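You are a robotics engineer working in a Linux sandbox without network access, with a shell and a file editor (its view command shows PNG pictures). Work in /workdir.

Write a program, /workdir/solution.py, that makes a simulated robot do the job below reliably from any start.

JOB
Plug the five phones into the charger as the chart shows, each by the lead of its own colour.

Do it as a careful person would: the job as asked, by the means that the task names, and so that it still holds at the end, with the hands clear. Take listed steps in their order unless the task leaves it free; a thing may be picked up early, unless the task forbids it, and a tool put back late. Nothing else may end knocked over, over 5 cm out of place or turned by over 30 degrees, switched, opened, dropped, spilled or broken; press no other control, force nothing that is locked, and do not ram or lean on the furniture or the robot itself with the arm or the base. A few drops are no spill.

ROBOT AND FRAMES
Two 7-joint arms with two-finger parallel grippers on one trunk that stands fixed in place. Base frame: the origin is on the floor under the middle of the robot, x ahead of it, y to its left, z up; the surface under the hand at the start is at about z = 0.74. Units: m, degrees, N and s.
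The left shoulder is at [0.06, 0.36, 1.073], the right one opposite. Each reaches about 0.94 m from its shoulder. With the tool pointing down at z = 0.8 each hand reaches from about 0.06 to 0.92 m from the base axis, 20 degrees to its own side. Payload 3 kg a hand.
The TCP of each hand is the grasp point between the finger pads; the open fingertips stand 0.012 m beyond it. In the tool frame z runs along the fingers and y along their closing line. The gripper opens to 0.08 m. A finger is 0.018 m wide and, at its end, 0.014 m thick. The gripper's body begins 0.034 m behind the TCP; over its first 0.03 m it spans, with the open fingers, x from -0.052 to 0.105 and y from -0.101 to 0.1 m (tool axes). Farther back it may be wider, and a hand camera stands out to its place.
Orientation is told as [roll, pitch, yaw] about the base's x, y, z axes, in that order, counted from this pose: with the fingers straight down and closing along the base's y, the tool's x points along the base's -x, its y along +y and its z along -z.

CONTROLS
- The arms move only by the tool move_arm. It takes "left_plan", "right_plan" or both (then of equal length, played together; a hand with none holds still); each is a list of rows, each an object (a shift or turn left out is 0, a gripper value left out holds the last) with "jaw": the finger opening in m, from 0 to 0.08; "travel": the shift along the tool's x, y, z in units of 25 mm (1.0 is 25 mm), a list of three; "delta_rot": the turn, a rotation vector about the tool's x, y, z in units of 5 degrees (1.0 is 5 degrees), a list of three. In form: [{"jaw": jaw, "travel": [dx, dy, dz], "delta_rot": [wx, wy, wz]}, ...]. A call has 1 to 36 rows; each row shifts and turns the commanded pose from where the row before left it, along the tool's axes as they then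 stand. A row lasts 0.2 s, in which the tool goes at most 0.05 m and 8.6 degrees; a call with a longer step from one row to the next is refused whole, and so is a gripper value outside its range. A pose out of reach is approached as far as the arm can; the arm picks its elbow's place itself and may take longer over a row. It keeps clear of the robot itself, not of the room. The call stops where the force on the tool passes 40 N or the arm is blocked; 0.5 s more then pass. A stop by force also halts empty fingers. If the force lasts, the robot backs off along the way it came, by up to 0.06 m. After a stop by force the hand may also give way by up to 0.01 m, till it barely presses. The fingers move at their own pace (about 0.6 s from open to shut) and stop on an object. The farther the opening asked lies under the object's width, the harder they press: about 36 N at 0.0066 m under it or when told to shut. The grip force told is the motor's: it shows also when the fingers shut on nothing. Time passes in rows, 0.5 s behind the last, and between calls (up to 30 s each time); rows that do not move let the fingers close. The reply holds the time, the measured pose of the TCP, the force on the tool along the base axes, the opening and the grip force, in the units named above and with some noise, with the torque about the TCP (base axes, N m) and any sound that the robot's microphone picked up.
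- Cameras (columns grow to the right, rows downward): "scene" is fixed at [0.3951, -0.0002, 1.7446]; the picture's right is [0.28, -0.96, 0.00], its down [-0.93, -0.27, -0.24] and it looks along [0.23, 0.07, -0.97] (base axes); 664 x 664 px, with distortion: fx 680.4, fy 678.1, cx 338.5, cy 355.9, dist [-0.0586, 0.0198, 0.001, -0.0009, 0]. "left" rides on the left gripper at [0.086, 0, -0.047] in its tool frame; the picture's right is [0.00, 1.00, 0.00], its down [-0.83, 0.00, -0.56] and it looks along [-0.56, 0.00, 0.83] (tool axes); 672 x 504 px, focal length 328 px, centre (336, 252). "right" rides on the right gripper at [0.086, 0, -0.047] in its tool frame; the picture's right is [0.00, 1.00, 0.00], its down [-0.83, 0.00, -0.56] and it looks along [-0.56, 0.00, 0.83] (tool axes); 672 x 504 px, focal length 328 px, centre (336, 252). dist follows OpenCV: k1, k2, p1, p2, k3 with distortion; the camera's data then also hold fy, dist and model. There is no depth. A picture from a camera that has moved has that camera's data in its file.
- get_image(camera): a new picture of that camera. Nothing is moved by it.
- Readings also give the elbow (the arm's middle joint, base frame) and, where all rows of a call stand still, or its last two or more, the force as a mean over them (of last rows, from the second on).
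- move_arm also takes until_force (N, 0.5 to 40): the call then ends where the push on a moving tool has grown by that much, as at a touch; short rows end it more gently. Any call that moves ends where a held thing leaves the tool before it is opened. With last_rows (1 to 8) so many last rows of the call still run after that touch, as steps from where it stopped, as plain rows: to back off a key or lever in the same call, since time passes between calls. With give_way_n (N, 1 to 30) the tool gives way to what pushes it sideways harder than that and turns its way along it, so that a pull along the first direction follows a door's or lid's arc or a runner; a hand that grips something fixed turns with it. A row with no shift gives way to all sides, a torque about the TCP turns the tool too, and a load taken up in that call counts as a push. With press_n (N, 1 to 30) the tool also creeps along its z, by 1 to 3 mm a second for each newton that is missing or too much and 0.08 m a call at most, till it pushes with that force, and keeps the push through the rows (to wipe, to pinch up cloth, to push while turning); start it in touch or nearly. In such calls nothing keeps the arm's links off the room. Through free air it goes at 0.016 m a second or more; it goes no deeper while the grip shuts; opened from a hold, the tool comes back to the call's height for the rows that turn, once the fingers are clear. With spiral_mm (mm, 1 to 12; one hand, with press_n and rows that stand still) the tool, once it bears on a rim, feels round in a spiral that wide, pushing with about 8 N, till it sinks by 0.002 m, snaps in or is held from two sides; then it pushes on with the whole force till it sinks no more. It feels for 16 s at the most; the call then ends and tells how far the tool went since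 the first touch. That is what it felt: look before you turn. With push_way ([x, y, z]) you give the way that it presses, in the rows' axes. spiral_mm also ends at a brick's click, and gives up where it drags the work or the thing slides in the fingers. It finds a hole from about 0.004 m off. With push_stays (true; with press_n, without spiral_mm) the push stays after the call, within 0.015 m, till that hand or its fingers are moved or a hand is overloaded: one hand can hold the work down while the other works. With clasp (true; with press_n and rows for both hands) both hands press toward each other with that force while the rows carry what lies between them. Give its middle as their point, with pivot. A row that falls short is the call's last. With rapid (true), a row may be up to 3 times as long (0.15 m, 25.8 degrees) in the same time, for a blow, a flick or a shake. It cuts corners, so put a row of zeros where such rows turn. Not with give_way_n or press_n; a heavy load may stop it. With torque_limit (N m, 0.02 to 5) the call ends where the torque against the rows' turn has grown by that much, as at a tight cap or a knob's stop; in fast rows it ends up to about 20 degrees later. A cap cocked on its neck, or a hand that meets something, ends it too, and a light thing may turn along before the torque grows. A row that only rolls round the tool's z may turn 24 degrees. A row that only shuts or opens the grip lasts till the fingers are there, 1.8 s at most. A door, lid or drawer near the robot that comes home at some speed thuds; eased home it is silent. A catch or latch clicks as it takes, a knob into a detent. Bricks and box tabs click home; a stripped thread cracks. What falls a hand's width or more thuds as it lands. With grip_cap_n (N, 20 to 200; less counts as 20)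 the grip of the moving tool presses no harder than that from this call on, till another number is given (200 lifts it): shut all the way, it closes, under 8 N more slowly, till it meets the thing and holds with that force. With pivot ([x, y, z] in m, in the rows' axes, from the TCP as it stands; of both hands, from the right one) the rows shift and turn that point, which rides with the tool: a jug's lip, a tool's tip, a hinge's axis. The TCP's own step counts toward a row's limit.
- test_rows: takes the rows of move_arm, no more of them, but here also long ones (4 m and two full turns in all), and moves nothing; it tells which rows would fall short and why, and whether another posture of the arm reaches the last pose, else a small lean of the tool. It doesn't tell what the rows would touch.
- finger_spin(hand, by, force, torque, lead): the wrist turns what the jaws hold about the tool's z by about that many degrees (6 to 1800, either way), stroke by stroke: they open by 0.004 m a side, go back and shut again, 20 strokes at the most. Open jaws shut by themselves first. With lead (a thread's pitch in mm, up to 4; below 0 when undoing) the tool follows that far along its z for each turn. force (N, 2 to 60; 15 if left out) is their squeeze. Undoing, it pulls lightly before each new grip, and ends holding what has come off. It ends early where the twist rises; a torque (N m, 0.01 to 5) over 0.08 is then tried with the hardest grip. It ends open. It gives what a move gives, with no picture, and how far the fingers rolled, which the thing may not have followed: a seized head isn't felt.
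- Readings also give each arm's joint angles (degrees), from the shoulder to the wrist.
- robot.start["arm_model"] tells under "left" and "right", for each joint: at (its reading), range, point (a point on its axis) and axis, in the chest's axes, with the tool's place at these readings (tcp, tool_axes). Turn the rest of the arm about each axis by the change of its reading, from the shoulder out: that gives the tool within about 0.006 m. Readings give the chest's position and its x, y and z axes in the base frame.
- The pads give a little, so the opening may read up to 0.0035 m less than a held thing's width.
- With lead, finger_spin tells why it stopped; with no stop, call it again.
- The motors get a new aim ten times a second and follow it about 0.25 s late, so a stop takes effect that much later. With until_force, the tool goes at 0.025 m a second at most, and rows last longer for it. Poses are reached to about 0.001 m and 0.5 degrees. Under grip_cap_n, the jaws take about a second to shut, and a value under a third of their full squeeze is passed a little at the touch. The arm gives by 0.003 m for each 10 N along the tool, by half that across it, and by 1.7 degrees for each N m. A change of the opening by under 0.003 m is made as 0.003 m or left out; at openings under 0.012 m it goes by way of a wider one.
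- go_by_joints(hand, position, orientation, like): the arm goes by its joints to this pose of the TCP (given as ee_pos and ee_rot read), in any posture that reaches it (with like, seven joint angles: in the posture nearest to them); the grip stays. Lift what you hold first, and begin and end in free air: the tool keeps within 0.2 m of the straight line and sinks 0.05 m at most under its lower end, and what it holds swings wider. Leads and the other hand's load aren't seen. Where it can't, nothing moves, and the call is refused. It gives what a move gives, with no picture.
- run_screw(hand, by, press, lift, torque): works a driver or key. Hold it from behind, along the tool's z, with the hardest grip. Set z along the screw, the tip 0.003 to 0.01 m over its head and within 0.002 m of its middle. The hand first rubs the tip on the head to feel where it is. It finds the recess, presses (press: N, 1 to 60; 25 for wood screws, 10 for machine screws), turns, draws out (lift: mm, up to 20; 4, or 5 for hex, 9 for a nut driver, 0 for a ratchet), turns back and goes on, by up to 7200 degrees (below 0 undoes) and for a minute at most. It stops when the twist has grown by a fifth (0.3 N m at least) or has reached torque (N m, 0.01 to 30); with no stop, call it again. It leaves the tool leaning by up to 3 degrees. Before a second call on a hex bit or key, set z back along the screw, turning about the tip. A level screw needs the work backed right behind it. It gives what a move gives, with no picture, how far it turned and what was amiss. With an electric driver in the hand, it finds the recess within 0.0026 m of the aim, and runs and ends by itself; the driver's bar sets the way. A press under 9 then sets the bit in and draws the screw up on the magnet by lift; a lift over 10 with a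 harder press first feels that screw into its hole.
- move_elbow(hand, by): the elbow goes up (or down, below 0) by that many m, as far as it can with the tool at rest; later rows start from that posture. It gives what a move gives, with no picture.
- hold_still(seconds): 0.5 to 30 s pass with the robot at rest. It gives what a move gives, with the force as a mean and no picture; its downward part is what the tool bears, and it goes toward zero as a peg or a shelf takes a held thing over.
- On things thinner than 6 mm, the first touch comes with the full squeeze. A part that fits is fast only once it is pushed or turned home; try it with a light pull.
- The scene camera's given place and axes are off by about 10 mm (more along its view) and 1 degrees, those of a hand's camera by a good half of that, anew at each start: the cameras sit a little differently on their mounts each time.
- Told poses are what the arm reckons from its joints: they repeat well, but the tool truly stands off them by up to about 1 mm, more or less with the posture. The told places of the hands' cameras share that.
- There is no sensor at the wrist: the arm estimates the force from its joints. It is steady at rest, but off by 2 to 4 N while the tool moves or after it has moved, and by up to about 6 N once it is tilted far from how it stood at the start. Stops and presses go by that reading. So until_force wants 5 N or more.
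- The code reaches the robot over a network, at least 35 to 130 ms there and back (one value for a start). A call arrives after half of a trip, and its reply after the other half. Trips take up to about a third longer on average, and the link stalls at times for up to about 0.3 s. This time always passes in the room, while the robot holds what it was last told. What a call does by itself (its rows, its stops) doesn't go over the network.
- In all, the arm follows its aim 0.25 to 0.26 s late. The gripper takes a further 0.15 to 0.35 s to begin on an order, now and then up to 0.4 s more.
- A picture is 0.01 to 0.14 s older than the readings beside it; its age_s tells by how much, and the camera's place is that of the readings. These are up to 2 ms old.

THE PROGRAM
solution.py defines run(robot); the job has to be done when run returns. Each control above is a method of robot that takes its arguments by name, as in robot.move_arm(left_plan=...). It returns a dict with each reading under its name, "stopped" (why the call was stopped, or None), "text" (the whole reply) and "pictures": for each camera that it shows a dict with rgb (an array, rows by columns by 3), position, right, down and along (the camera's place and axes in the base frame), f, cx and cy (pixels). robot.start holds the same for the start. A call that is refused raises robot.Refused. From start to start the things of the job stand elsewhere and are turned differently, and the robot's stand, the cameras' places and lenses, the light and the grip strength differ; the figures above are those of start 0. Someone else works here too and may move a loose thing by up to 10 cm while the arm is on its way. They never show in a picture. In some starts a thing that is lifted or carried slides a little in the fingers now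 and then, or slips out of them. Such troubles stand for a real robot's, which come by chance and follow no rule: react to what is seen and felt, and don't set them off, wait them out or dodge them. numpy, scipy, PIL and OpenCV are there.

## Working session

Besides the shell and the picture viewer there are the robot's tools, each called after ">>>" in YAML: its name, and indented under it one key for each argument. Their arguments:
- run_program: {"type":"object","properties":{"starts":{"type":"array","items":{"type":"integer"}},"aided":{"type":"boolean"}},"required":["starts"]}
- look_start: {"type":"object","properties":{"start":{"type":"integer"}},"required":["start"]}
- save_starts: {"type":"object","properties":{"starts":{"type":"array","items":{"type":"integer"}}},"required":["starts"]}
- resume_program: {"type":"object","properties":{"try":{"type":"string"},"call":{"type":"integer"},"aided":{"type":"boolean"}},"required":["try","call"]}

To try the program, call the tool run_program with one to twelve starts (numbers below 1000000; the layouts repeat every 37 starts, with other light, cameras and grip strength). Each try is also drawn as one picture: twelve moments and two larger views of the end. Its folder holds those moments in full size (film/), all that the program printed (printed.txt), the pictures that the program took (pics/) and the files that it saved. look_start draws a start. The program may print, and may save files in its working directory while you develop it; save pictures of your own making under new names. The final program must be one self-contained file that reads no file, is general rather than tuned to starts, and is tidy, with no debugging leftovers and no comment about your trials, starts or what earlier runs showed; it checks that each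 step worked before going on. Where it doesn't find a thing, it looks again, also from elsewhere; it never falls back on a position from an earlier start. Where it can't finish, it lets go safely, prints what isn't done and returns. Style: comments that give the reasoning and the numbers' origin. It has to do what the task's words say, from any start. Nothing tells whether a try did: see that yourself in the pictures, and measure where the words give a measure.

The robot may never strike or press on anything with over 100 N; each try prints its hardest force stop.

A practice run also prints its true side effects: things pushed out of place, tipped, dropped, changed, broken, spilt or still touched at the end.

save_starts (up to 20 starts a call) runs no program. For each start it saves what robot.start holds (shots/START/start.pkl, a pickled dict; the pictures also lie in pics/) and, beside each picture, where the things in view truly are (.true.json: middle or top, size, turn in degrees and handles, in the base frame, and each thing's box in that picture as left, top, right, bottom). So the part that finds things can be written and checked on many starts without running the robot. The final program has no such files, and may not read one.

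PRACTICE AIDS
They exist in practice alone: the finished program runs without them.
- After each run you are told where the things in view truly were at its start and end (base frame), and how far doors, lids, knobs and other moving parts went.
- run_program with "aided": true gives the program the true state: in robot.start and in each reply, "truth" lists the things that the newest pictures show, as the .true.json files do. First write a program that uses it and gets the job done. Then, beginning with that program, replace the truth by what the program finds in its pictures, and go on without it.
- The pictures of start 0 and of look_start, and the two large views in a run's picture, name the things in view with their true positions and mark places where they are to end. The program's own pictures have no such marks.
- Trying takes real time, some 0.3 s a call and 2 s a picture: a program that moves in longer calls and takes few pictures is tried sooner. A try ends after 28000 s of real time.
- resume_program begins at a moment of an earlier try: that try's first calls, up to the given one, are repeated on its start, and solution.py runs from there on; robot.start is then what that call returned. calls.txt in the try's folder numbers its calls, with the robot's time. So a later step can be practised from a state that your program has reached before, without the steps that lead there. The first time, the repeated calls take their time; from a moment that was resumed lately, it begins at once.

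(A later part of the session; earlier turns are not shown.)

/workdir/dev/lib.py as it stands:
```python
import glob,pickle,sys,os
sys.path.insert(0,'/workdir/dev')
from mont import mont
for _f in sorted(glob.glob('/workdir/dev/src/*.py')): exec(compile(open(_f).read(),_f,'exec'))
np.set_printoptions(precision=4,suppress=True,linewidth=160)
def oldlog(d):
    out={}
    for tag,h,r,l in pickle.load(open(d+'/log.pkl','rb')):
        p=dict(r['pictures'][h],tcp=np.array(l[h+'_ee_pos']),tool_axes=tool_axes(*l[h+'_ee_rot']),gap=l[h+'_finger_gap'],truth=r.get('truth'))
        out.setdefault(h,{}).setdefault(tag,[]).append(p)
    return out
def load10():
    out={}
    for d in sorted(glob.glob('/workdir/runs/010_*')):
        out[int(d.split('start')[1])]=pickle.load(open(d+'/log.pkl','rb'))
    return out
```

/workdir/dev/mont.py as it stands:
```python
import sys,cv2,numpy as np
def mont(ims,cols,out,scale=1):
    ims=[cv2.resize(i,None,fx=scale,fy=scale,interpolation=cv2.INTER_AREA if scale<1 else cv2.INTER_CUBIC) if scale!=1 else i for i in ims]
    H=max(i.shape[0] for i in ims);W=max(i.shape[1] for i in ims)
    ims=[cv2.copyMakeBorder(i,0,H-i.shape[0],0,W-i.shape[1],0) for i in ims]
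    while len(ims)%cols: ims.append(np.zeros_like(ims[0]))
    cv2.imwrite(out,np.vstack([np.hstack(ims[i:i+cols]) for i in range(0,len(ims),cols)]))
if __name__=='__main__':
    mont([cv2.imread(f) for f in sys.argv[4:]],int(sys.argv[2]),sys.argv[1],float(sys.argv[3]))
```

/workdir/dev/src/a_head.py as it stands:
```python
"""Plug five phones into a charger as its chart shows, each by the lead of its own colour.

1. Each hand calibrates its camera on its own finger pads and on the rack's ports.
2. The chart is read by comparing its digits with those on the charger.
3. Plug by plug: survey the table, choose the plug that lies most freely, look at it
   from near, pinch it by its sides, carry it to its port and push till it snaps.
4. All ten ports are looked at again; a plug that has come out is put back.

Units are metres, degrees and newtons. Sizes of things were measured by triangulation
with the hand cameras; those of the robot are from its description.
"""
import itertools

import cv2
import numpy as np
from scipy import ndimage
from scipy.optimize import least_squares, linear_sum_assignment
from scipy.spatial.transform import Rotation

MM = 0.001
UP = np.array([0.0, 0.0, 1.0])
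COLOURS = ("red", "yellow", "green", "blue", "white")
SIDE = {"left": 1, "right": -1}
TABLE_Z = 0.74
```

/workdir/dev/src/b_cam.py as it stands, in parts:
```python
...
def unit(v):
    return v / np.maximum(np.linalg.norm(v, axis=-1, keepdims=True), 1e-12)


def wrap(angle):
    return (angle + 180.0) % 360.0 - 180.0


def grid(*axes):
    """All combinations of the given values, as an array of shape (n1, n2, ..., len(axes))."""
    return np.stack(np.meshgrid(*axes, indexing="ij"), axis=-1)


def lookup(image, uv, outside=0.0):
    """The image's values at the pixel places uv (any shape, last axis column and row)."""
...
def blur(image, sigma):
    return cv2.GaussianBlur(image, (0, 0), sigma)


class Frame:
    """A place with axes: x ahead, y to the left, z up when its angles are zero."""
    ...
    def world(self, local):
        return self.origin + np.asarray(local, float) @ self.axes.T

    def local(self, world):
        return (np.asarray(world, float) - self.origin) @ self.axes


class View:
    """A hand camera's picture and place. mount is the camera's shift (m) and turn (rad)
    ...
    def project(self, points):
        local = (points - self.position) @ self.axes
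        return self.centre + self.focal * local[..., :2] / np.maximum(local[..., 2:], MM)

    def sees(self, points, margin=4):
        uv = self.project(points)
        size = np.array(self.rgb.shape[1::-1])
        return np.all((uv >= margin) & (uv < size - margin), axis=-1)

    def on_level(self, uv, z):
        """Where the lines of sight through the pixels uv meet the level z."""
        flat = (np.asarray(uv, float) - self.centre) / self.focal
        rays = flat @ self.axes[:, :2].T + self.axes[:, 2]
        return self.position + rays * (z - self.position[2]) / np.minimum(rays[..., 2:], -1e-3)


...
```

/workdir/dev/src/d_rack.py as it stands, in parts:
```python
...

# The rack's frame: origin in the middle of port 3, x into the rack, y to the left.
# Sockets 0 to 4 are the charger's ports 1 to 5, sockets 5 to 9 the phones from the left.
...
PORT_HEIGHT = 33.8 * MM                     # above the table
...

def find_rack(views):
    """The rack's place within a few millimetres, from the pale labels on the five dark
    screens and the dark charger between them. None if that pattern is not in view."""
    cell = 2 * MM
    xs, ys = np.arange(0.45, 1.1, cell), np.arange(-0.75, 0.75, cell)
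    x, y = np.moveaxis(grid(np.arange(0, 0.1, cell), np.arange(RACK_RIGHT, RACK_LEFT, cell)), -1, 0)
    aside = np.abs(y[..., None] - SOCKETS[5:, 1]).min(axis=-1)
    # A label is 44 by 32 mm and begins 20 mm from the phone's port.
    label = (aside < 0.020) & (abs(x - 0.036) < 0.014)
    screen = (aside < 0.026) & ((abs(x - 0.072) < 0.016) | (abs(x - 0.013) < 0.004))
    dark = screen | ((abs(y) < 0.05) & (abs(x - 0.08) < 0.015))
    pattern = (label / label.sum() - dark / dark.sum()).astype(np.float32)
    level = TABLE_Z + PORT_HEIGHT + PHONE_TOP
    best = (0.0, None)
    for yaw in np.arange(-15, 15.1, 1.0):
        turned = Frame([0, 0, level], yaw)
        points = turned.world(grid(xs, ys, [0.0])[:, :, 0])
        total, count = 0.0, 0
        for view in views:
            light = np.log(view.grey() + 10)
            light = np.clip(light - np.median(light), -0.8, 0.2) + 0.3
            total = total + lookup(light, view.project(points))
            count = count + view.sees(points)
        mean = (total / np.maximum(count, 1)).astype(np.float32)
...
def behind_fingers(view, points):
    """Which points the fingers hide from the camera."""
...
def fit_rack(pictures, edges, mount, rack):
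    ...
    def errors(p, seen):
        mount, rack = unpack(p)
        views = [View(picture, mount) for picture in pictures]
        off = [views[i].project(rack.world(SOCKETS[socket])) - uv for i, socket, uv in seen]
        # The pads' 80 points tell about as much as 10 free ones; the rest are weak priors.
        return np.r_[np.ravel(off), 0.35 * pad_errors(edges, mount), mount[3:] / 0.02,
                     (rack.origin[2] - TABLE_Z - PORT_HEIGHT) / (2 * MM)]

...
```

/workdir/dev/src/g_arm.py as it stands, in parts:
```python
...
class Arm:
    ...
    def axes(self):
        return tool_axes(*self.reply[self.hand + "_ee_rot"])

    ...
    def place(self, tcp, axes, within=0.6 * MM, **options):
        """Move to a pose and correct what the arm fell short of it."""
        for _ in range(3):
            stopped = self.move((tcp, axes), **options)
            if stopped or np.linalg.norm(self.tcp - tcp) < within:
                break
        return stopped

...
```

View /workdir/v/a.png

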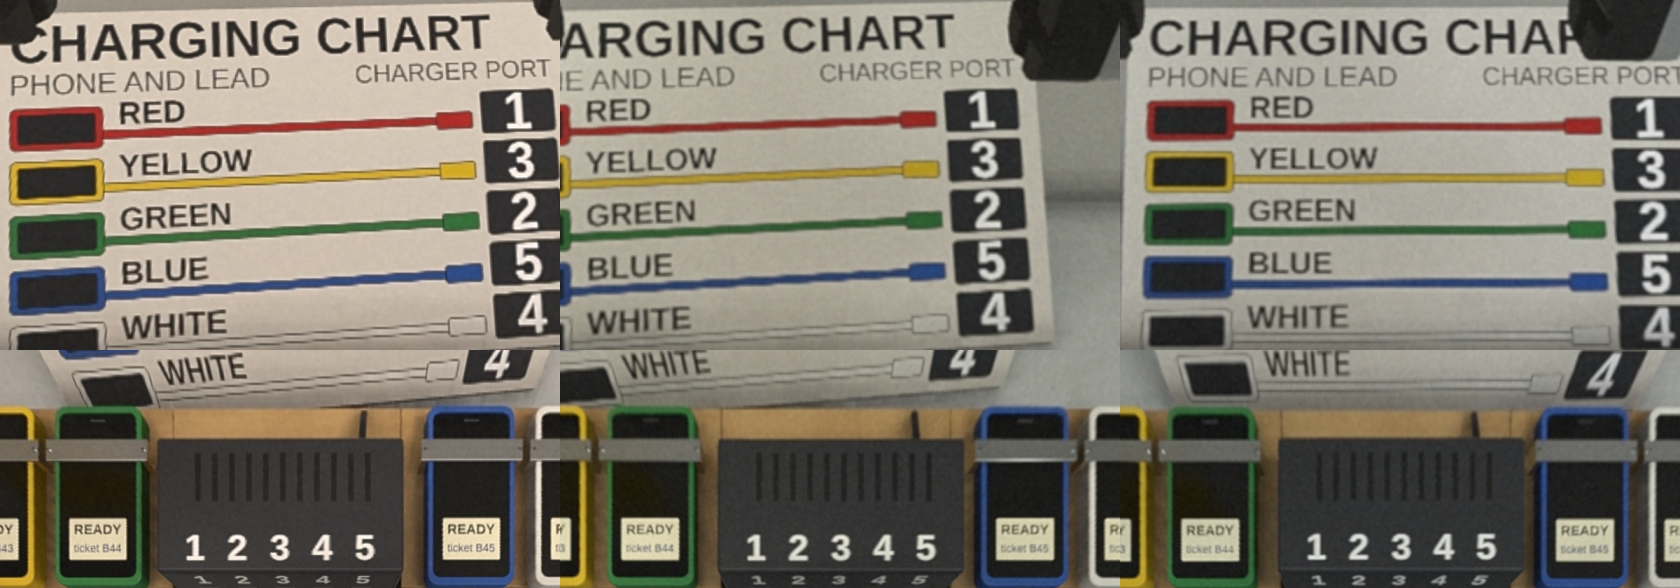

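```bash
cd /workdir; python3 - <<'E'
exec(open('dev/lib.py').read())
D=load10(); ims=[]; st={}
for s in D:
  for h in D[s]:
    o=D[s][h]
    for tag,p in [('survey',o['survey'])]+[('nadir',n[1]) for n in o['near']]+[('hover',n[2]) for n in o['near']]:
        v=View(p,o['mount']); rack=Frame(*o['rack'])
        P=rack.world(grid(np.arange(-0.3,-0.02,0.004),np.arange(-0.28,0.4,0.004),[-PORT_HEIGHT])).reshape(-1,3); P=P[v.sees(P)]
        bal=np.median(lookup(v.rgb,v.project(P)),0)
        im=blur(v.rgb.astype(np.float32),1)/bal.astype(np.float32)
        hsv=cv2.cvtColor(im,cv2.COLOR_RGB2HSV)
        for t in p['truth']:
            if 'plug' in t['name']:
                c=Frame(t['centre'],t['yaw']+90).world([-0.005,0,0.004])
                if v.sees(c) and not behind_fingers(v,c[None])[0]:
                    u=v.project(c).round().astype(int); x=hsv[u[1],u[0]].copy(); x[0]=(x[0]+60)%360-60
                    st.setdefault((t['name'].split()[0],tag),[]).append(x)
    for t,p1,p2 in o['near']:
        if 'white' in t['name'] or t['tilt']!=90:
            for p in (p1,p2):
                v=View(p,o['mount']); u=v.project(np.array(t['centre'])).astype(int)
                ims.append(cv2.getRectSubPix(v.rgb,(170,170),(int(u[0]),int(u[1])-15))[...,::-1])
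for k in sorted(st): print(k,len(st[k]),[np.percentile(np.array(st[k])[:,i],[2,50,98]).round(2).tolist() for i in range(3)])
mont(ims[:50],10,'v/a.png')
E
```

```text
('blue', 'hover') 79 [[218.98, 220.65, 222.36], [0.62, 0.68, 0.74], [0.63, 0.91, 1.07]]
('blue', 'nadir') 81 [[220.03, 221.26, 224.06], [0.53, 0.64, 0.7], [0.66, 0.89, 1.01]]
('blue', 'survey') 38 [[220.52, 221.45, 223.07], [0.59, 0.64, 0.69], [0.7, 0.91, 1.02]]
('green', 'hover') 98 [[124.25, 128.64, 216.48], [0.41, 0.54, 0.64], [0.44, 0.72, 0.81]]
('green', 'nadir') 99 [[125.53, 128.54, 139.38], [0.37, 0.49, 0.55], [0.52, 0.69, 0.78]]
('green', 'survey') 40 [[125.11, 128.04, 143.57], [0.44, 0.49, 0.54], [0.5, 0.68, 0.75]]
('red', 'hover') 50 [[0.68, 1.84, 2.81], [0.6, 0.74, 0.78], [0.68, 0.96, 1.14]]
('red', 'nadir') 53 [[0.54, 1.12, 2.21], [0.63, 0.68, 0.76], [0.92, 1.01, 1.15]]
('red', 'survey') 20 [[0.58, 1.32, 2.05], [0.64, 0.67, 0.72], [0.99, 1.03, 1.09]]
('white', 'hover') 65 [[11.04, 32.75, 54.9], [0.02, 0.04, 0.06], [0.81, 1.31, 1.47]]
('white', 'nadir') 59 [[22.1, 31.72, 46.72], [0.02, 0.04, 0.05], [1.05, 1.25, 1.4]]
('white', 'survey') 24 [[24.48, 30.2, 40.87], [0.03, 0.04, 0.06], [1.1, 1.23, 1.36]]
('yellow', 'hover') 79 [[45.65, 47.15, 48.02], [0.67, 0.81, 0.86], [0.84, 1.21, 1.4]]
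('yellow', 'nadir') 85 [[45.2, 46.82, 47.92], [0.64, 0.75, 0.84], [1.02, 1.26, 1.4]]
('yellow', 'survey') 25 [[45.86, 46.75, 47.57], [0.67, 0.77, 0.81], [1.02, 1.21, 1.29]]
```

View /workdir/v/a.png

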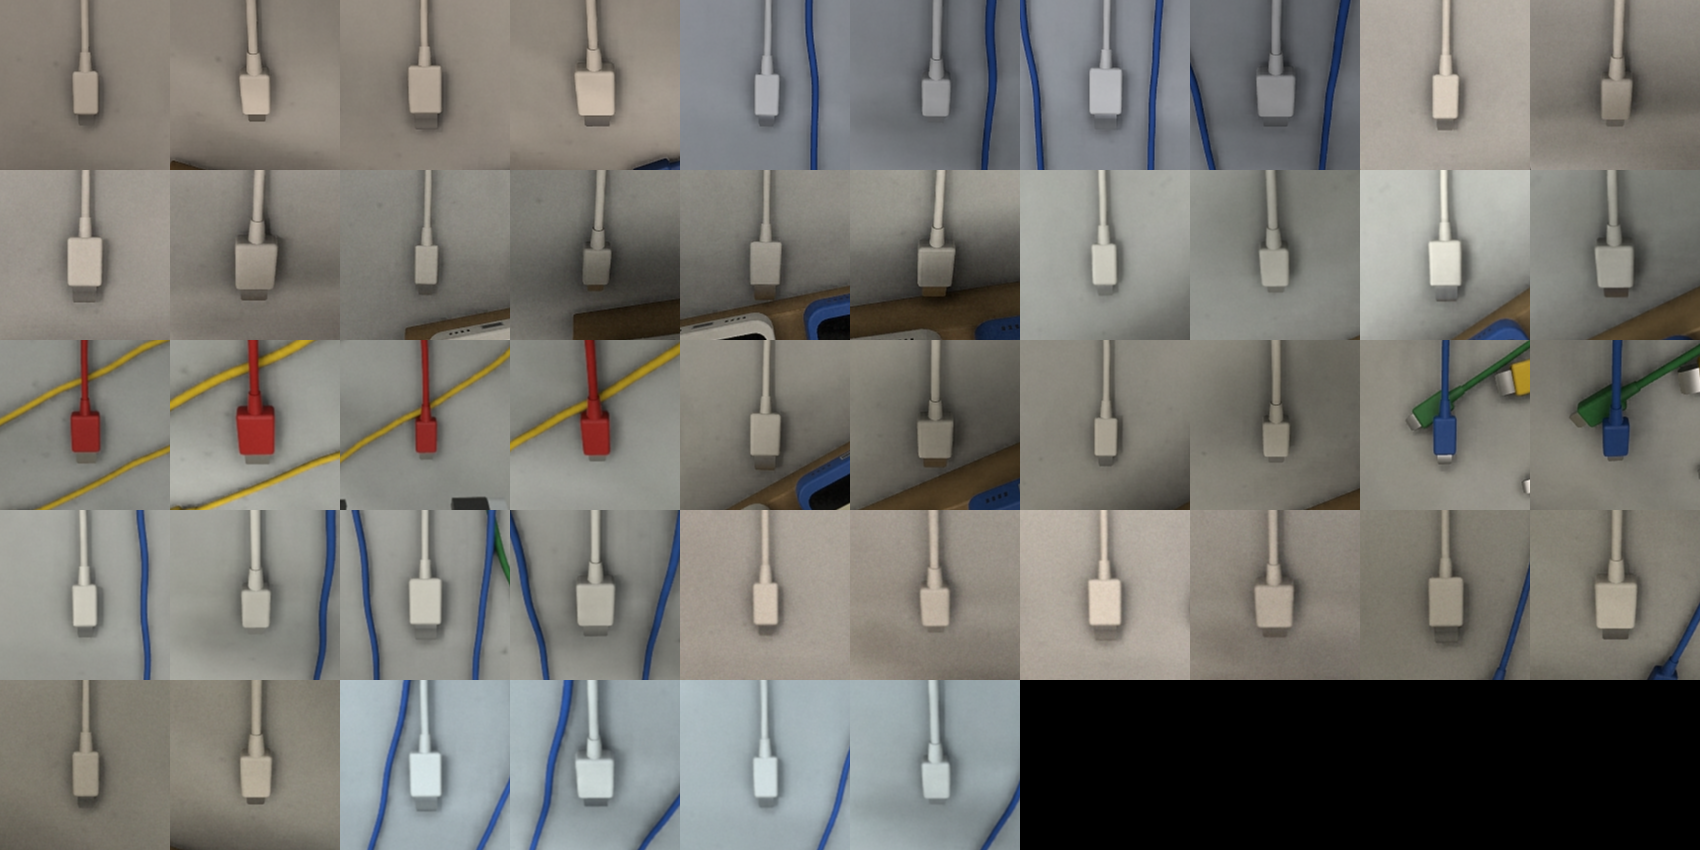

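```bash
cd /workdir; python3 - <<'E'
p='dev/src/d_rack.py'; s=open(p).read()
a=s.index("# The rack's frame"); b=s.index("def find_rack")
s=s[:a]+'''# The rack's frame: origin on the table under port 3, x into the rack, y to the left.
# Sockets 0 to 4 are the charger's ports 1 to 5, sockets 5 to 9 the phones from the left.
PORT_Z, PHONE_TOP, CHARGER_TOP = 33.8 * MM, 41.3 * MM, 62.8 * MM
SOCKETS = np.array([[0, y * MM, PORT_Z] for y in (60, 30, 0, -30, -60, 313, 229, 145, -145, -229)])
CHARGER_HALF = 88 * MM
RACK_RIGHT, RACK_LEFT = -270 * MM, 354 * MM


'''+s[b:]
s=s.replace("    level = TABLE_Z + PORT_HEIGHT + PHONE_TOP\n","").replace("Frame([0, 0, level], yaw)","Frame([0, 0, TABLE_Z + PHONE_TOP], yaw)")
s=s.replace("(rack.origin[2] - TABLE_Z - PORT_HEIGHT)","(rack.origin[2] - TABLE_Z)")
open(p,'w').write(s)
E
cat > dev/src/e_chart.py <<'E'

# ---------------------------------------------------------------- colours and the chart

# Hue, and the least saturation that counts: about half that of the lead, and for yellow
# more than beige furniture has. Both hold once the table's grey is made neutral.
HUES = {"red": (1, 0.34), "yellow": (47, 0.48), "green": (128, 0.25), "blue": (221, 0.32)}


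def balanced(view, neutral):
    """The picture, scaled so that the median colour at the points neutral is (1, 1, 1)."""
    rgb = blur(view.rgb.astype(np.float32), 0.6) + 1
    shown = neutral[view.sees(neutral)]
    samples = lookup(rgb, view.project(shown)) if len(shown) else rgb.reshape(-1, 3)
    return rgb / np.median(samples, axis=0)


def tints(rgb):
    """How surely (0 to 1) each pixel is red, yellow, green or blue, along the last axis."""
    hue, saturation, _ = cv2.split(cv2.cvtColor(rgb, cv2.COLOR_RGB2HSV))
    return np.dstack([np.clip((saturation - least) / 0.12 + 0.5, 0, 1) * (abs(wrap(hue - own)) < 24)
                      for own, least in HUES.values()])


def name_colours(shares):
    """Give five things the five colours, from each one's share of the four tints.

    White is the one with no tint. None if any of them is in doubt."""
    shares = np.column_stack([shares, 0.25 - np.max(shares, axis=1)])
    things, colours = linear_sum_assignment(-shares)
    if shares[things, colours].min() < 0.12:
        return None
    return [COLOURS[c] for c in colours]


def table_before(y):
    return grid(np.arange(-0.25, -0.01, 0.005), y + np.arange(-0.25, 0.25, 0.005), [0.0]).reshape(-1, 3)


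def read_phones(views):
    """The colours of the phones from left to right, from the rims beside their screens."""
    shares = []
    for socket in SOCKETS[5:]:
        # The rim is the outer 4 mm of a phone 66 mm wide.
        rim = grid(np.arange(10, 70, 3.0), [-32, -31, -30, 30, 31, 32], [0.0]).reshape(-1, 3) * MM
        rim += [0, socket[1], PHONE_TOP]
        view = min(views, key=lambda v: abs(v.position[1] - socket[1]) + ~v.sees(rim).all())
        tint = tints(balanced(view, table_before(view.position[1])))
        shares.append(lookup(tint, view.project(rim)).mean(axis=0))
    return name_colours(np.array(shares))


def read_chart(view):
    """The colour that the chart gives to each of the charger's ports, or None.

    The number printed over each port is cut out of the picture and looked for on the
    chart; the lead drawn to the left of where it is found tells the colour."""
    rgb = balanced(view, table_before(0.0))
    grey = rgb.mean(axis=2)
    # The chart leans back by 37 degrees behind the rack. Up to 0.1 m off this plane, it
    # only looks larger or smaller, and the sizes tried below cover that.
    board = Frame([0.25, 0, 0.107], pitch=-53)
    cells = board.world(grid(np.arange(0.2, -0.25, -MM), np.arange(0.4, -0.4, -MM), [0.0])[:, :, 0])
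    chart = lookup(grey, view.project(cells))
    places, sizes = [], []
    for socket in SOCKETS[:5]:
        best = (0.0, None, None)
        # The chart's digits are 1.4 times as large as the charger's, which are 19 mm high.
        for tall, wide in itertools.product(1.4 * 1.09 ** np.arange(-4, 4), (0.87, 1.0, 1.15)):
            xs = np.arange(30, 8, -1 / tall) * MM
            ys = np.arange(11, -11, -1 / (tall * wide)) * MM + socket[1]
            digit = lookup(grey, view.project(grid(xs, ys, [CHARGER_TOP])[:, :, 0]))
            # Only what lies behind the rack is the chart; else a digit would find itself.
            score = cv2.matchTemplate(chart[:behind_rack(view, cells)], digit, cv2.TM_CCOEFF_NORMED)
            _, top, _, corner = cv2.minMaxLoc(score)
            if top > best[0]:
                best = (top, np.add(corner, np.array(digit.shape[::-1]) // 2), tall * wide / 1.4)
        if best[0] < 0.7:
            return None
        places.append(best[1])
        sizes.append(best[2])
    places, size = np.array(places), np.median(sizes)
    # The five digits stand in one column, 35 mm under each other.
    if np.ptp(places[:, 0]) > 35 or np.diff(np.sort(places[:, 1])).min() < 18:
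        return None
    tint = lookup(tints(rgb), view.project(cells))
    # The drawn plug is 25 by 12 mm and begins 33 mm left of the digit.
    plug = grid(np.arange(-56, -36), np.arange(-7, 14)).reshape(-1, 2) * size
    return name_colours(np.array([lookup(tint, place + plug).mean(axis=0) for place in places]))


def behind_rack(view, cells):
    """How many of the cells' rows the camera sees beyond the charger's top."""
    edge = np.array([0.09, 0, CHARGER_TOP])
    sight = cells[:, 0] - view.position
    slope = sight[:, 2] / sight[:, 0]
    return max(int(np.sum(slope > (edge[2] - view.position[2]) / (edge[0] - view.position[0]))), 60)
E
cat >> dev/lib.py <<'E'
def local_view(p,o):
    F=Frame(o['rack'][0]-[0,0,PORT_Z],o['rack'][1])
    q=dict(p,position=F.local(p['position']),tcp=F.local(p['tcp']),tool_axes=F.axes.T@p['tool_axes'],**{k:p[k]@F.axes for k in('right','down','along')})
    v=View(q,o['mount']); v.frame=F; return v
E
python3 - <<'E'
exec(open('dev/lib.py').read())
import time
D=load10()
for s in D:
    t=time.time()
    print(s,[read_chart(local_view(o['chart'],o)) for o in D[s].values()],read_phones([local_view(o['coarse'],o) for o in D[s].values()]),round(time.time()-t,1))
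E
```

```text
11 [['red', 'green', 'yellow', 'white', 'blue'], ['red', 'green', 'yellow', 'white', 'blue']] ['red', 'yellow', 'green', 'blue', 'white'] 1.3
12 [['red', 'green', 'yellow', 'white', 'blue'], ['red', 'green', 'yellow', 'white', 'blue']] ['red', 'yellow', 'green', 'blue', 'white'] 1.3
2 [['red', 'green', 'yellow', 'white', 'blue'], ['red', 'green', 'yellow', 'white', 'blue']] ['red', 'yellow', 'green', 'blue', 'white'] 1.3
3 [['red', 'green', 'yellow', 'white', 'blue'], ['red', 'green', 'yellow', 'white', 'blue']] ['red', 'yellow', 'green', 'blue', 'white'] 1.2
4 [['red', 'green', 'yellow', 'white', 'blue'], ['red', 'green', 'yellow', 'white', 'blue']] ['red', 'yellow', 'green', 'blue', 'white'] 1.3
47 [['red', 'green', 'yellow', 'white', 'blue'], ['red', 'green', 'yellow', 'white', 'blue']] ['red', 'yellow', 'green', 'blue', 'white'] 1.4
5 [['red', 'green', 'yellow', 'white', 'blue'], ['red', 'green', 'yellow', 'white', 'blue']] ['red', 'yellow', 'green', 'blue', 'white'] 1.4
6 [['red', 'green', 'yellow', 'white', 'blue'], ['red', 'green', 'yellow', 'white', 'blue']] ['red', 'yellow', 'green', 'blue', 'white'] 1.4
7 [['red', 'green', 'yellow', 'white', 'blue'], ['red', 'green', 'yellow', 'white', 'blue']] ['red', 'yellow', 'green', 'blue', 'white'] 1.3
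8 [['red', 'green', 'yellow', 'white', 'blue'], ['red', 'green', 'yellow', 'white', 'blue']] ['red', 'yellow', 'green', 'blue', 'white'] 1.2
```

```bash
cd /workdir; python3 - <<'E'
p='dev/src/e_chart.py'; s=open(p).read()
s=s[:s.index("\n\ndef behind_rack")]
s=s.replace('''    chart = lookup(grey, view.project(cells))
''','''    # The charger is blacked out, lest a number find itself.
    charger = view.project(grid([0, 0.09], [-CHARGER_HALF, CHARGER_HALF], [0, CHARGER_TOP]))
    rest = cv2.fillConvexPoly(grey.copy(), cv2.convexHull(np.int32(charger).reshape(-1, 2)), 0)
    chart = lookup(rest, view.project(cells))
''').replace('''            # Only what lies behind the rack is the chart; else a digit would find itself.
            score = cv2.matchTemplate(chart[:behind_rack(view, cells)], digit, cv2.TM_CCOEFF_NORMED)
''','''            score = cv2.matchTemplate(chart, digit, cv2.TM_CCOEFF_NORMED)
''')
open(p,'w').write(s)
E
cat > dev/src/f_table.py <<'E'

# ---------------------------------------------------------------- the leads on the table

# A plug's body (length, width, height) and the length of its metal tongue.
Shape = namedtuple("Shape", "length width height tongue")
SHAPES = {"large": Shape(23 * MM, 17 * MM, 9 * MM, 10 * MM),
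          "small": Shape(21 * MM, 13 * MM, 8 * MM, 7 * MM)}
CORD = 4 * MM
# frame: on the table under the middle of the body, x along the tongue.
Plug = namedtuple("Plug", "colour kind frame score")


def patch(xs, ys, step=1.5):
    """Points that fill a rectangle on the table, given by its limits in mm."""
    lines = [np.linspace(a, b, max(2, round((b - a) / step) + 1)) for a, b in (xs, ys)]
    return grid(*lines, [0.0]).reshape(-1, 3) * MM


def both_sides(points):
    return np.vstack([points, points * [1, -1, 1]])


class TableMap:
    """The table before the rack as seen from above, put together from some views.

    bodies and cords tell for each cell and colour how surely a plug's body, or any part
    of that lead, lies there; seen tells where the views show the table at all."""

    def __init__(self, views, seated, low, high, cell):
        self.low, self.cell = np.array(low, float), cell
        self.ground = grid(np.arange(low[0], high[0], cell), np.arange(low[1], high[1], cell),
                           [0.0])[:, :, 0]
        shape = self.ground.shape[:2]
        self.bodies, self.cords = (np.zeros(shape + (5,), np.float32) for _ in range(2))
        steepest = np.zeros(shape)
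        for view in views:
            steep = unit(view.position - self.ground)[..., 2] * self.shown(view, seated)
            better = steep > steepest
            if better.any():
                bodies, cords = self.layers(view, steep > 0)
                self.bodies[better], self.cords[better] = bodies[better], cords[better]
                steepest[better] = steep[better]
        self.seen = (steepest > 0).astype(np.float32)

    def shown(self, view, seated):
        """The cells that neither the fingers, the rack nor a seated plug hide."""
        points = self.ground + 4 * MM * UP
        x, y, _ = np.moveaxis(self.ground, -1, 0)
        hidden = behind_fingers(view, points) | ((x > -MM) & (y > RACK_RIGHT) & (y < RACK_LEFT))
        for z in PORT_Z + np.array([-4, 4]) * MM:
            x, y, _ = np.moveaxis(view.on_level(view.project(points), z), -1, 0)
            for socket in seated:
                hidden |= (x > -0.028) & (abs(y - SOCKETS[socket, 1]) < 0.011)
        return view.sees(points) & ~hidden

    def layers(self, view, shown):
        rgb = balanced(view, self.ground[shown][::7])
        tint = tints(rgb)
        foot, cord, top = (view.project(self.ground + z * MM * UP) for z in (1.5, 3.0, 7.5))
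        # A body fills its footprint from foot to top; asking for both takes away the
        # sides that a slanting view shows.
        bodies = np.minimum(lookup(tint, foot), lookup(tint, top))
        return (np.dstack([bodies, self.whiteness(lookup(rgb, top), shown)]),
                np.dstack([lookup(tint, cord), self.whiteness(lookup(rgb, cord), shown)]))

    def whiteness(self, rgb, shown):
        """The top of a white lead is a quarter brighter than the bare table round it."""
        pale = rgb.min(axis=2)
        grey = shown & (pale > 0.82 * rgb.max(axis=2))
        bare = grey & (pale > 0.3)
        sigma = 9 * MM / self.cell
        for tolerance in (0.25, 0.1, 0.06):
            weight = bare.astype(np.float32)
            ratio = pale * (blur(weight, sigma) + 0.02) / (blur(weight * pale, sigma) + 0.02)
            bare = grey & (abs(ratio - 1) < tolerance)
        return np.clip((ratio - 1.05) / 0.09, 0, 1) * grey

    def at(self, layer, points):
        return lookup(layer, (points[..., 1::-1] - self.low[::-1]) / self.cell)

    def others(self, colour):
        """Where the leads of the other colours lie."""
        return np.delete(self.cords, COLOURS.index(colour), axis=2).max(axis=2)

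    def scores(self, colour, kind, places, yaws):
        """How well a plug fits at each place and heading: about 1 for a plug in full view."""
        index = COLOURS.index(colour)
        # Under another lead, or out of view, there may be a plug or not.
        unknown = 0.55 * np.maximum(self.others(colour), 1 - self.seen)
        body, cord = (np.ascontiguousarray(layer[..., index]) for layer in (self.bodies, self.cords))
        length, width = (size / 2 / MM for size in SHAPES[kind][:2])
        inner = patch((1.5 - length, length - 1.5), (1.5 - width, width - 1.5), 3)
        flanks = patch((1 - length, length - 1), (width - 2, width - 0.6))
        beside = patch((1 - length, length - 1), (width + 0.6, width + 2))
        parts = [(0.3, np.maximum(body, unknown), inner),
                 (0.35, np.maximum(body, unknown), both_sides(flanks)),
                 (-0.35, body, both_sides(beside)),
                 (0.15, np.maximum(body, unknown), patch((length - 2, length - 0.6), (1.5 - width, width - 1.5))),
                 (-0.2, body, patch((length + 0.6, length + 3), (1.5 - width, width - 1.5))),
                 (-0.15, body, both_sides(patch((-length - 4, -length - 1), (4, width)))),
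                 (0.2, np.maximum(cord, unknown), patch((-length - 22, -length - 4), (-0.5, 0.5))),
                 (-0.2, cord, patch((length + 10, length + 20), (-0.5, 0.5)))]
        turns = Rotation.from_euler("z", yaws, degrees=True).as_matrix().astype(np.float32)
        total = 0.0
        for weight, layer, points in parts:
            turned = points.astype(np.float32) @ turns.transpose(0, 2, 1)
            total = total + weight * self.at(layer, places.astype(np.float32)[:, None, None] + turned).mean(axis=2)
        return total

    def best_fit(self, colour, kind, places, yaws):
        scores = self.scores(colour, kind, places, yaws)
        # The best fits lie on a small plateau; its middle is the plug's place.
        i, j = np.unravel_index(scores.argmax(), scores.shape)
        rows, cols = np.nonzero(scores > scores[i, j] - 0.01)
        near = abs(wrap(yaws[cols] - yaws[j])) < 15
        yaw = yaws[j] + wrap(yaws[cols[near]] - yaws[j]).mean()
        return Plug(colour, kind, Frame(places[rows[near]].mean(axis=0), wrap(yaw)), scores[i, j])

    def plugs(self, colour):
        """What looks like a plug of this colour, the likeliest first."""
        index = COLOURS.index(colour)
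        # A cord is too thin to fill more than 0.4 of this blur.
        bulk = blur(np.ascontiguousarray(self.bodies[..., index]), 4 * MM / self.cell)
        found = []
        for _ in range(6):
            peak = np.unravel_index(bulk.argmax(), bulk.shape)
            if bulk[peak] < 0.45:
                break
            centre = self.ground[peak]
            bulk[np.linalg.norm(self.ground - centre, axis=2) < 12 * MM] = 0
            fits = []
            for kind in SHAPES:
                fit = self.best_fit(colour, kind, centre + patch((-7.5, 7.5), (-7.5, 7.5)),
                                    np.arange(-180.0, 180, 10))
                fits.append(self.best_fit(colour, kind, fit.frame.world(patch((-2, 2), (-1.5, 1.5), 0.5)),
                                          fit.frame.yaw + np.arange(-9.0, 9.1, 1.5)))
            found.append(max(fits, key=lambda plug: plug.score))
        kept = []
        for plug in sorted(found, key=lambda plug: -plug.score):
            if all(np.linalg.norm(plug.frame.origin - other.frame.origin) > 12 * MM for other in kept):
                kept.append(plug)
        return kept
E
sed -i 's/^import itertools$/import itertools\nfrom collections import namedtuple/' dev/src/a_head.py
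cat > dev/t9.py <<'E'
exec(open('dev/lib.py').read())
import time
D=load10(); ims=[]
def tr(t,F):
    k=t['name'].split()[1]; P=Frame(F.local(t['centre']),t['yaw']+90-F.yaw); return Frame(P.world([-SHAPES[k].tongue/2,0,0]),P.yaw)
E=[];FP=[]
for s in D:
    vs=[local_view(o['survey'],o) for o in D[s].values()]; F=vs[0].frame
    T={t['name']:t for o in D[s].values() for t in o['survey']['truth'] if 'plug' in t['name']}
    t0=time.time(); M=TableMap(vs,[],(-0.33,-0.42),(0.0,0.5),MM); t1=time.time()
    P={c:M.plugs(c) for c in COLOURS}; t2=time.time()
    used=set()
    for n,t in T.items():
        c,k,_=n.split(); G=tr(t,F)
        m=[p for p in P[c] if np.linalg.norm(G.local(p.frame.origin)[:2])<0.01]
        if not m: print(s,'MISSED',n); continue
        p=m[0]; used.add(id(p)); e=np.r_[G.local(p.frame.origin)[:2]/MM,wrap(p.frame.yaw-G.yaw),p.score]; E.append(e)
        if p.kind!=k or abs(e[:2]).max()>2.5 or abs(e[2])>5 or p.score<0.8: print(s,n,p.kind,e.round(2))
    FP+=[(s,c,p.frame.origin[:2].round(2).tolist(),round(float(p.score),2)) for c in P for p in P[c] if id(p) not in used]
    pal=np.array([[0,0,255],[0,220,255],[0,200,0],[255,80,0],[255,255,255]])
    ims.append(np.clip(M.cords@pal*0.5+M.bodies@pal*0.5+M.seen[...,None]*30,0,255).astype(np.uint8)[::-1,::-1].copy())
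print(t1-t0,t2-t1); E=np.array(E); print(len(E),E.mean(0),E.std(0),E.min(0),E.max(0)); print(FP)
mont(ims,2,'v/a.png',0.8)
E
python3 dev/t9.py
```

```text
12 green small plug small [-0.97  1.27 -0.52  0.74]
12 white large plug large [ 0.31  0.24 -0.52  0.76]
2 blue large plug large [ 2.58 -0.15 -0.03  0.9 ]
3 red small plug small [ 3.    0.35 -0.09  0.83]
3 red large plug large [ 2.87  0.09 -0.41  0.87]
4 green small plug small [ 0.66  0.22 -0.5   0.79]
47 MISSED green small plug
47 blue small plug small [-0.97 -3.63  2.36  0.87]
5 green small plug small [ 0.03 -1.54  0.24  0.8 ]
7 green small plug small [-0.32  0.75  0.43  0.75]
0.6270163059234619 4.209550857543945
99 [ 0.5842 -0.2595 -0.0733  0.8662] [0.9187 0.7886 0.6906 0.0362] [-1.5804 -3.6269 -2.6218  0.7369] [2.995  1.4669 2.3644 0.944 ]
[]
```

View /workdir/v/a.png

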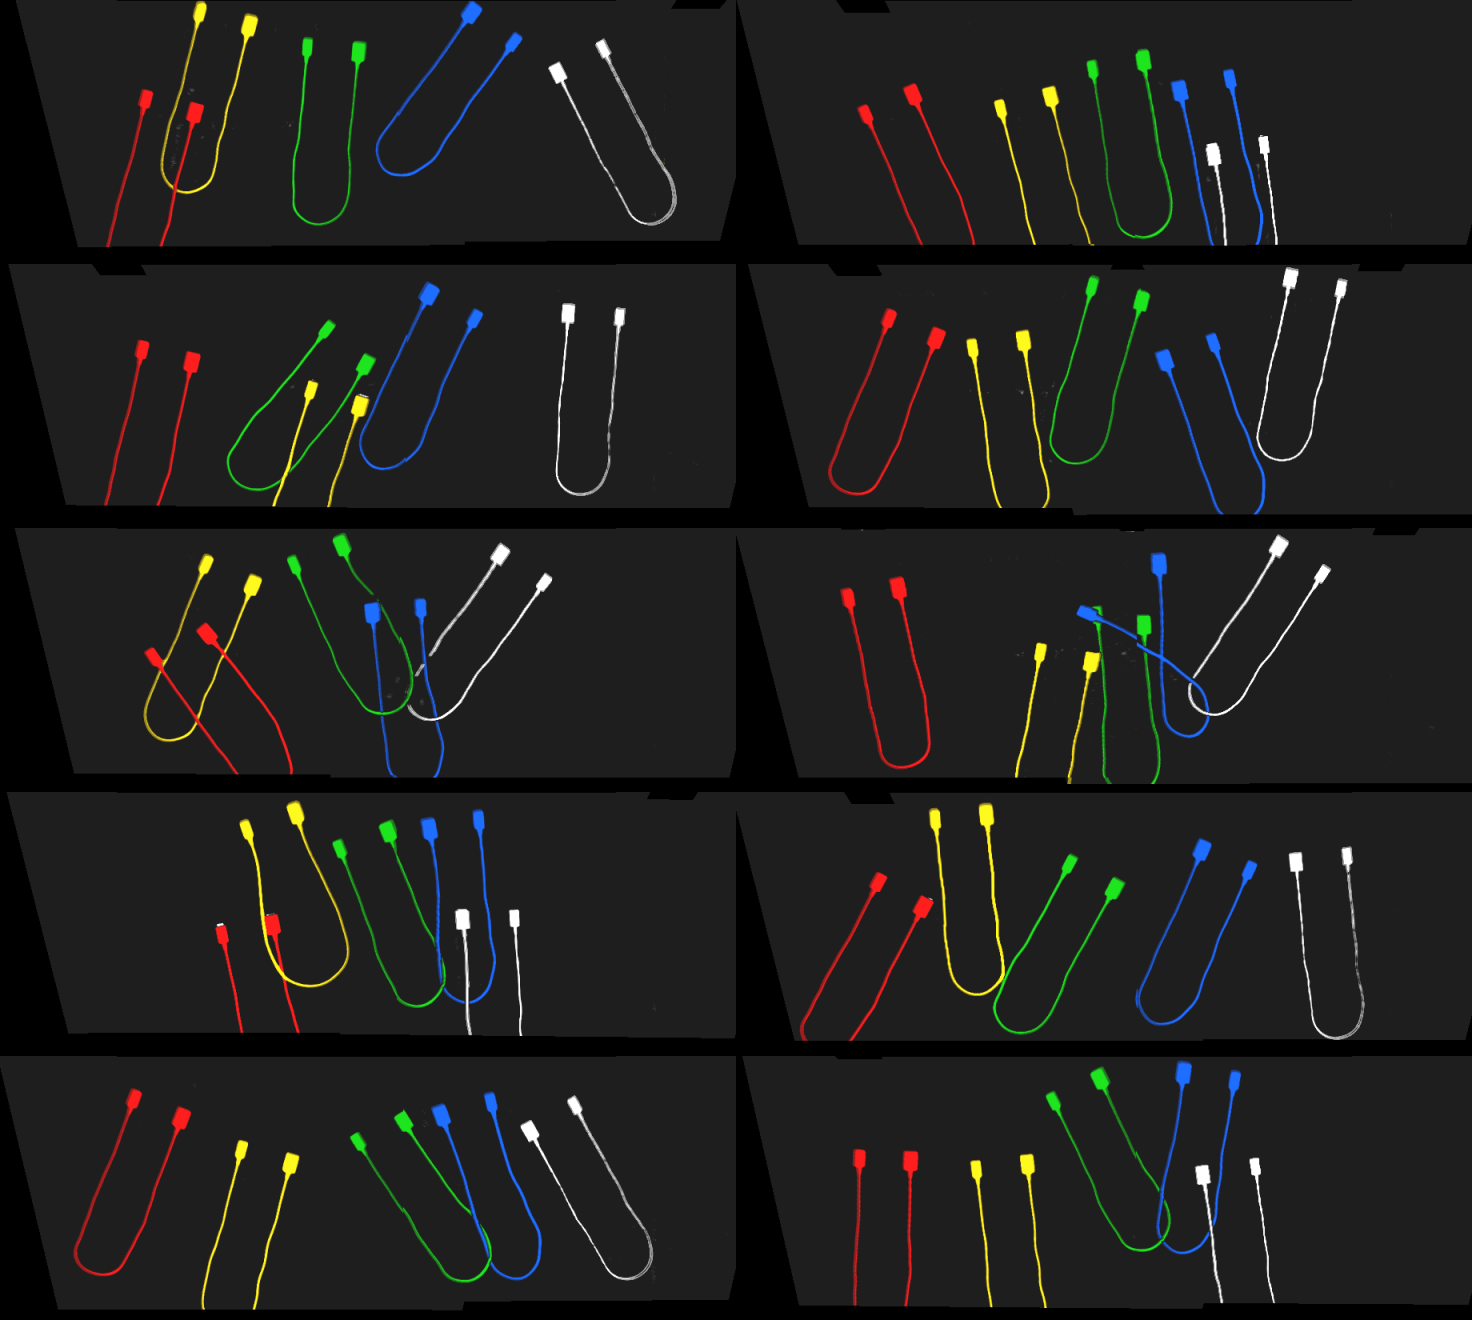

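```bash
cd /workdir; python3 - <<'E'
p='dev/src/f_table.py'; s=open(p).read()
a=s.index("    def scores(self"); b=s.index("        # The best fits lie")
s=s[:a]+'''    def best_fit(self, colour, kind, layers, places, yaws):
        """The plug that fits best among these places and headings; one in full view scores 0.9."""
        body, cord, may_be_body, may_be_cord = layers
        length, width = (size / 2 / MM for size in SHAPES[kind][:2])
        along, across = (1 - length, length - 1), (1.5 - width, width - 1.5)
        parts = [(0.3, may_be_body, patch(along, across, 4)),
                 (0.35, may_be_body, both_sides(patch(along, (width - 2, width - 0.6), 2.5))),
                 (-0.35, body, both_sides(patch(along, (width + 0.6, width + 2), 2.5))),
                 (0.15, may_be_body, patch((length - 2, length - 0.6), across, 2)),
                 (-0.2, body, patch((length + 0.6, length + 2), across, 2)),
                 # The cord leaves at the back, between two shoulders, and not in front.
                 (-0.15, body, both_sides(patch((-length - 3, -length - 1), (4, width), 2))),
                 (0.2, may_be_cord, patch((-length - 22, -length - 4), (-0.5, 0.5), 3)),
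                 (-0.2, cord, patch((length + 10, length + 20), (-0.5, 0.5), 3))]
        turns = Rotation.from_euler("z", yaws, degrees=True).as_matrix().transpose(0, 2, 1)
        scores = sum(weight * self.at(layer, places[:, None, None] + points @ turns).mean(axis=2)
                     for weight, layer, points in parts)
'''+s[b:]
s=s.replace('''        # A cord is too thin to fill more than 0.4 of this blur.
        bulk = blur(np.ascontiguousarray(self.bodies[..., index]), 4 * MM / self.cell)
''','''        body, cord = self.bodies[..., index].copy(), self.cords[..., index].copy()
        # Under another lead, or out of view, there may be a plug or not.
        unknown = 0.55 * np.maximum(self.others(colour), 1 - self.seen)
        layers = body, cord, np.maximum(body, unknown), np.maximum(cord, unknown)
        # A cord is too thin to fill more than 0.4 of this blur.
        bulk = blur(body, 4 * MM / self.cell)
''').replace('''self.best_fit(colour, kind, centre + patch((-7.5, 7.5), (-7.5, 7.5)),
''','''self.best_fit(colour, kind, layers, centre + patch((-7.5, 7.5), (-7.5, 7.5)),
''').replace('''                fits.append(self.best_fit(colour, kind, fit.frame.world(patch((-2, 2), (-1.5, 1.5), 0.5)),
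                                          fit.frame.yaw + np.arange(-9.0, 9.1, 1.5)))''','''                places = fit.frame.world(patch((-2, 2), (-1.5, 1.5), 0.5))
                fits.append(self.best_fit(colour, kind, layers, places,
                                          fit.frame.yaw + np.arange(-9.0, 9.1, 1.5)))''')
s=s.replace("for z in (1.5, 3.0, 7.5))","for z in (2.0, 3.5, 7.5))")
open(p,'w').write(s)
p='dev/src/e_chart.py'; s=open(p).read()
s=s.replace('"green": (128, 0.25)','"green": (128, 0.22)').replace('abs(wrap(hue - own)) < 24','abs(wrap(hue - own)) < 26')
open(p,'w').write(s)
E
python3 dev/t9.py
cat > dev/t10.py <<'E'
exec(open('dev/lib.py').read())
import time
D=load10(); ims=[]
def tr(t,F):
    k=t['name'].split()[1]; P=Frame(F.local(t['centre']),t['yaw']+90-F.yaw); return Frame(P.world([-SHAPES[k].tongue/2,0,0]),P.yaw)
E={}
for s in D:
  for o in D[s].values():
    for t,p1,p2 in o['near']:
      for tag,p in (('nadir',p1),('hover',p2)):
        v=local_view(p,o); G=tr(t,v.frame); c,k,_=t['name'].split(); t0=time.time()
        M=TableMap([v],[],G.origin[:2]-0.06,G.origin[:2]+0.06,MM/2)
        m=[p for p in M.plugs(c) if np.linalg.norm(G.local(p.frame.origin)[:2])<0.01]; t1=time.time()
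        if not m: print(s,'MISSED',t['name'],tag); continue
        p=m[0]; e=np.r_[G.local(p.frame.origin)[:2]/MM,wrap(p.frame.yaw-G.yaw),p.score]; E.setdefault((tag,k,c=='white'),[]).append(e)
        if p.kind!=k or abs(e[:2]).max()>2 or abs(e[2])>4 or p.score<0.8: print(s,t['name'],tag,t['tilt'],p.kind,e.round(2))
for k in sorted(E): e=np.array(E[k]); print(k,len(e),e.mean(0).round(2),e.std(0).round(2))
print(t1-t0)
E
python3 dev/t10.py
```

```text
11 yellow small plug small [-0.24 -0.99  1.1   0.77]
12 green small plug small [-0.73  1.3  -0.52  0.77]
12 white large plug large [ 0.31  0.24 -0.52  0.76]
2 blue large plug large [ 2.53 -0.37 -0.13  0.88]
3 red small plug small [3.02 0.18 0.04 0.82]
3 red large plug large [ 2.87 -0.04  0.72  0.85]
4 yellow small plug small [1.2  1.21 0.75 0.79]
4 green small plug small [ 0.8   0.46 -0.12  0.8 ]
47 MISSED green small plug
47 blue small plug small [-0.97 -3.34  2.11  0.85]
5 yellow large plug large [ 1.23 -1.5   0.09  0.79]
7 green small plug small [-0.14  0.89 -0.09  0.77]
0.6185486316680908 1.5538272857666016
99 [ 0.6135 -0.2669  0.0186  0.8517] [0.9077 0.7763 0.605  0.0329] [-1.4971 -3.3392 -1.8718  0.7564] [3.0154 1.4661 2.1144 0.9414]
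[]
11 green large plug hover 90 large [ 2.33 -0.8  -0.15  0.91]
2 white small plug hover 90 small [-6.7  -0.26 -0.83  0.63]
2 white large plug hover 90 large [ 0.78 -0.45 -0.53  0.75]
2 green large plug nadir 90 large [ 2.12  0.03 -0.28  0.97]
2 green large plug hover 90 large [ 2.12  0.03 -0.28  0.94]
3 white large plug hover 90 small [-9.66  0.99  1.84  0.54]
3 green large plug hover 90 large [ 2.34 -0.36 -0.41  0.9 ]
47 white large plug hover 90 large [ 2.56 -0.5   0.36  0.95]
47 blue small plug hover 84 small [6.31 0.21 0.36 0.92]
47 red large plug hover 90 large [ 2.54 -0.11 -1.14  0.9 ]
47 green small plug nadir 90 small [-0.17 -0.1   0.83  0.79]
47 green small plug hover 90 small [-9.12  3.16  8.28  0.52]
8 blue large plug nadir 90 large [ 2.17 -0.23 -1.05  0.86]
8 blue large plug hover 90 large [ 3.5  -0.17  0.07  0.85]
8 green large plug hover 90 large [ 2.21  0.39 -0.53  0.89]
('hover', 'large', False) 30 [ 1.23 -0.02 -0.25  0.91] [0.83 0.55 0.43 0.02]
('hover', 'large', True) 10 [ 0.02 -0.09  0.4   0.89] [3.3  0.44 0.62 0.13]
('hover', 'small', False) 30 [-0.1   0.28  0.29  0.92] [2.07 0.67 1.61 0.08]
('hover', 'small', True) 10 [-0.43  0.1   0.14  0.88] [2.2  0.3  0.54 0.09]
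('nadir', 'large', False) 30 [ 0.68 -0.04 -0.09  0.95] [0.69 0.56 0.53 0.03]
('nadir', 'large', True) 10 [ 0.48 -0.29  0.03  0.92] [0.63 0.3  0.32 0.02]
('nadir', 'small', False) 30 [0.27 0.16 0.14 0.95] [0.59 0.54 0.59 0.03]
('nadir', 'small', True) 10 [ 0.14 -0.05  0.15  0.89] [0.6  0.35 0.37 0.02]
0.1820836067199707
```

```bash
cd /workdir; python3 - <<'E'
exec(open('dev/lib.py').read())
D=load10(); ims=[]; prof={}
def tr(t,F):
    return Frame(F.local(t['centre'])*[1,1,0],t['yaw']+90-F.yaw)
for s in D:
  for o in D[s].values():
    for t,p1,p2 in o['near']:
      for tag,p in (('nadir',p1),('hover',p2)):
        v=local_view(p,o); G=tr(t,v.frame); c,k,_=t['name'].split()
        M=TableMap([v],[],G.origin[:2]-0.06,G.origin[:2]+0.06,MM/2)
        b=M.bodies[...,COLOURS.index(c)].copy()
        if t['tilt']==90 and tag=='nadir':
            xs=np.arange(-25,20,0.1); l=M.at(b,G.world(grid(xs,[-4.5,4.5],[0.])[:,:,0]*MM)).mean(1); i=np.nonzero(l>0.5)[0]
            ys=np.arange(-12,12,0.1); w=M.at(b,G.world(grid([-8,-4,0.],ys,[0.])[:,:,0]*MM)).mean(0)
            prof.setdefault((k,c),[]).append((xs[i[0]],xs[i[-1]],(w>0.5).sum()*0.1))
        if c=='white' and s in (2,3,6,8) and tag=='hover':
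            ims+=[lookup(v.rgb,v.project(M.ground+0.0075*UP))[::-1,::-1,::-1],cv2.cvtColor((b*255).astype(np.uint8)[::-1,::-1],cv2.COLOR_GRAY2BGR)]
for k in sorted(prof): print(k,np.median(prof[k],0).round(1))
mont(ims,4,'v/a.png')
E
```

```text
('large', 'blue') [-16.5   7.4  17. ]
('large', 'green') [-16.7   7.2  16.8]
('large', 'red') [-16.4   7.6  17. ]
('large', 'white') [-16.    7.   15.9]
('large', 'yellow') [-16.3   7.2  17. ]
('small', 'blue') [-14.1   7.4  12.7]
('small', 'green') [-13.8   7.3  12.8]
('small', 'red') [-14.2   7.2  13. ]
('small', 'white') [-13.5   6.9  11.7]
('small', 'yellow') [-14.    7.2  12.8]
```

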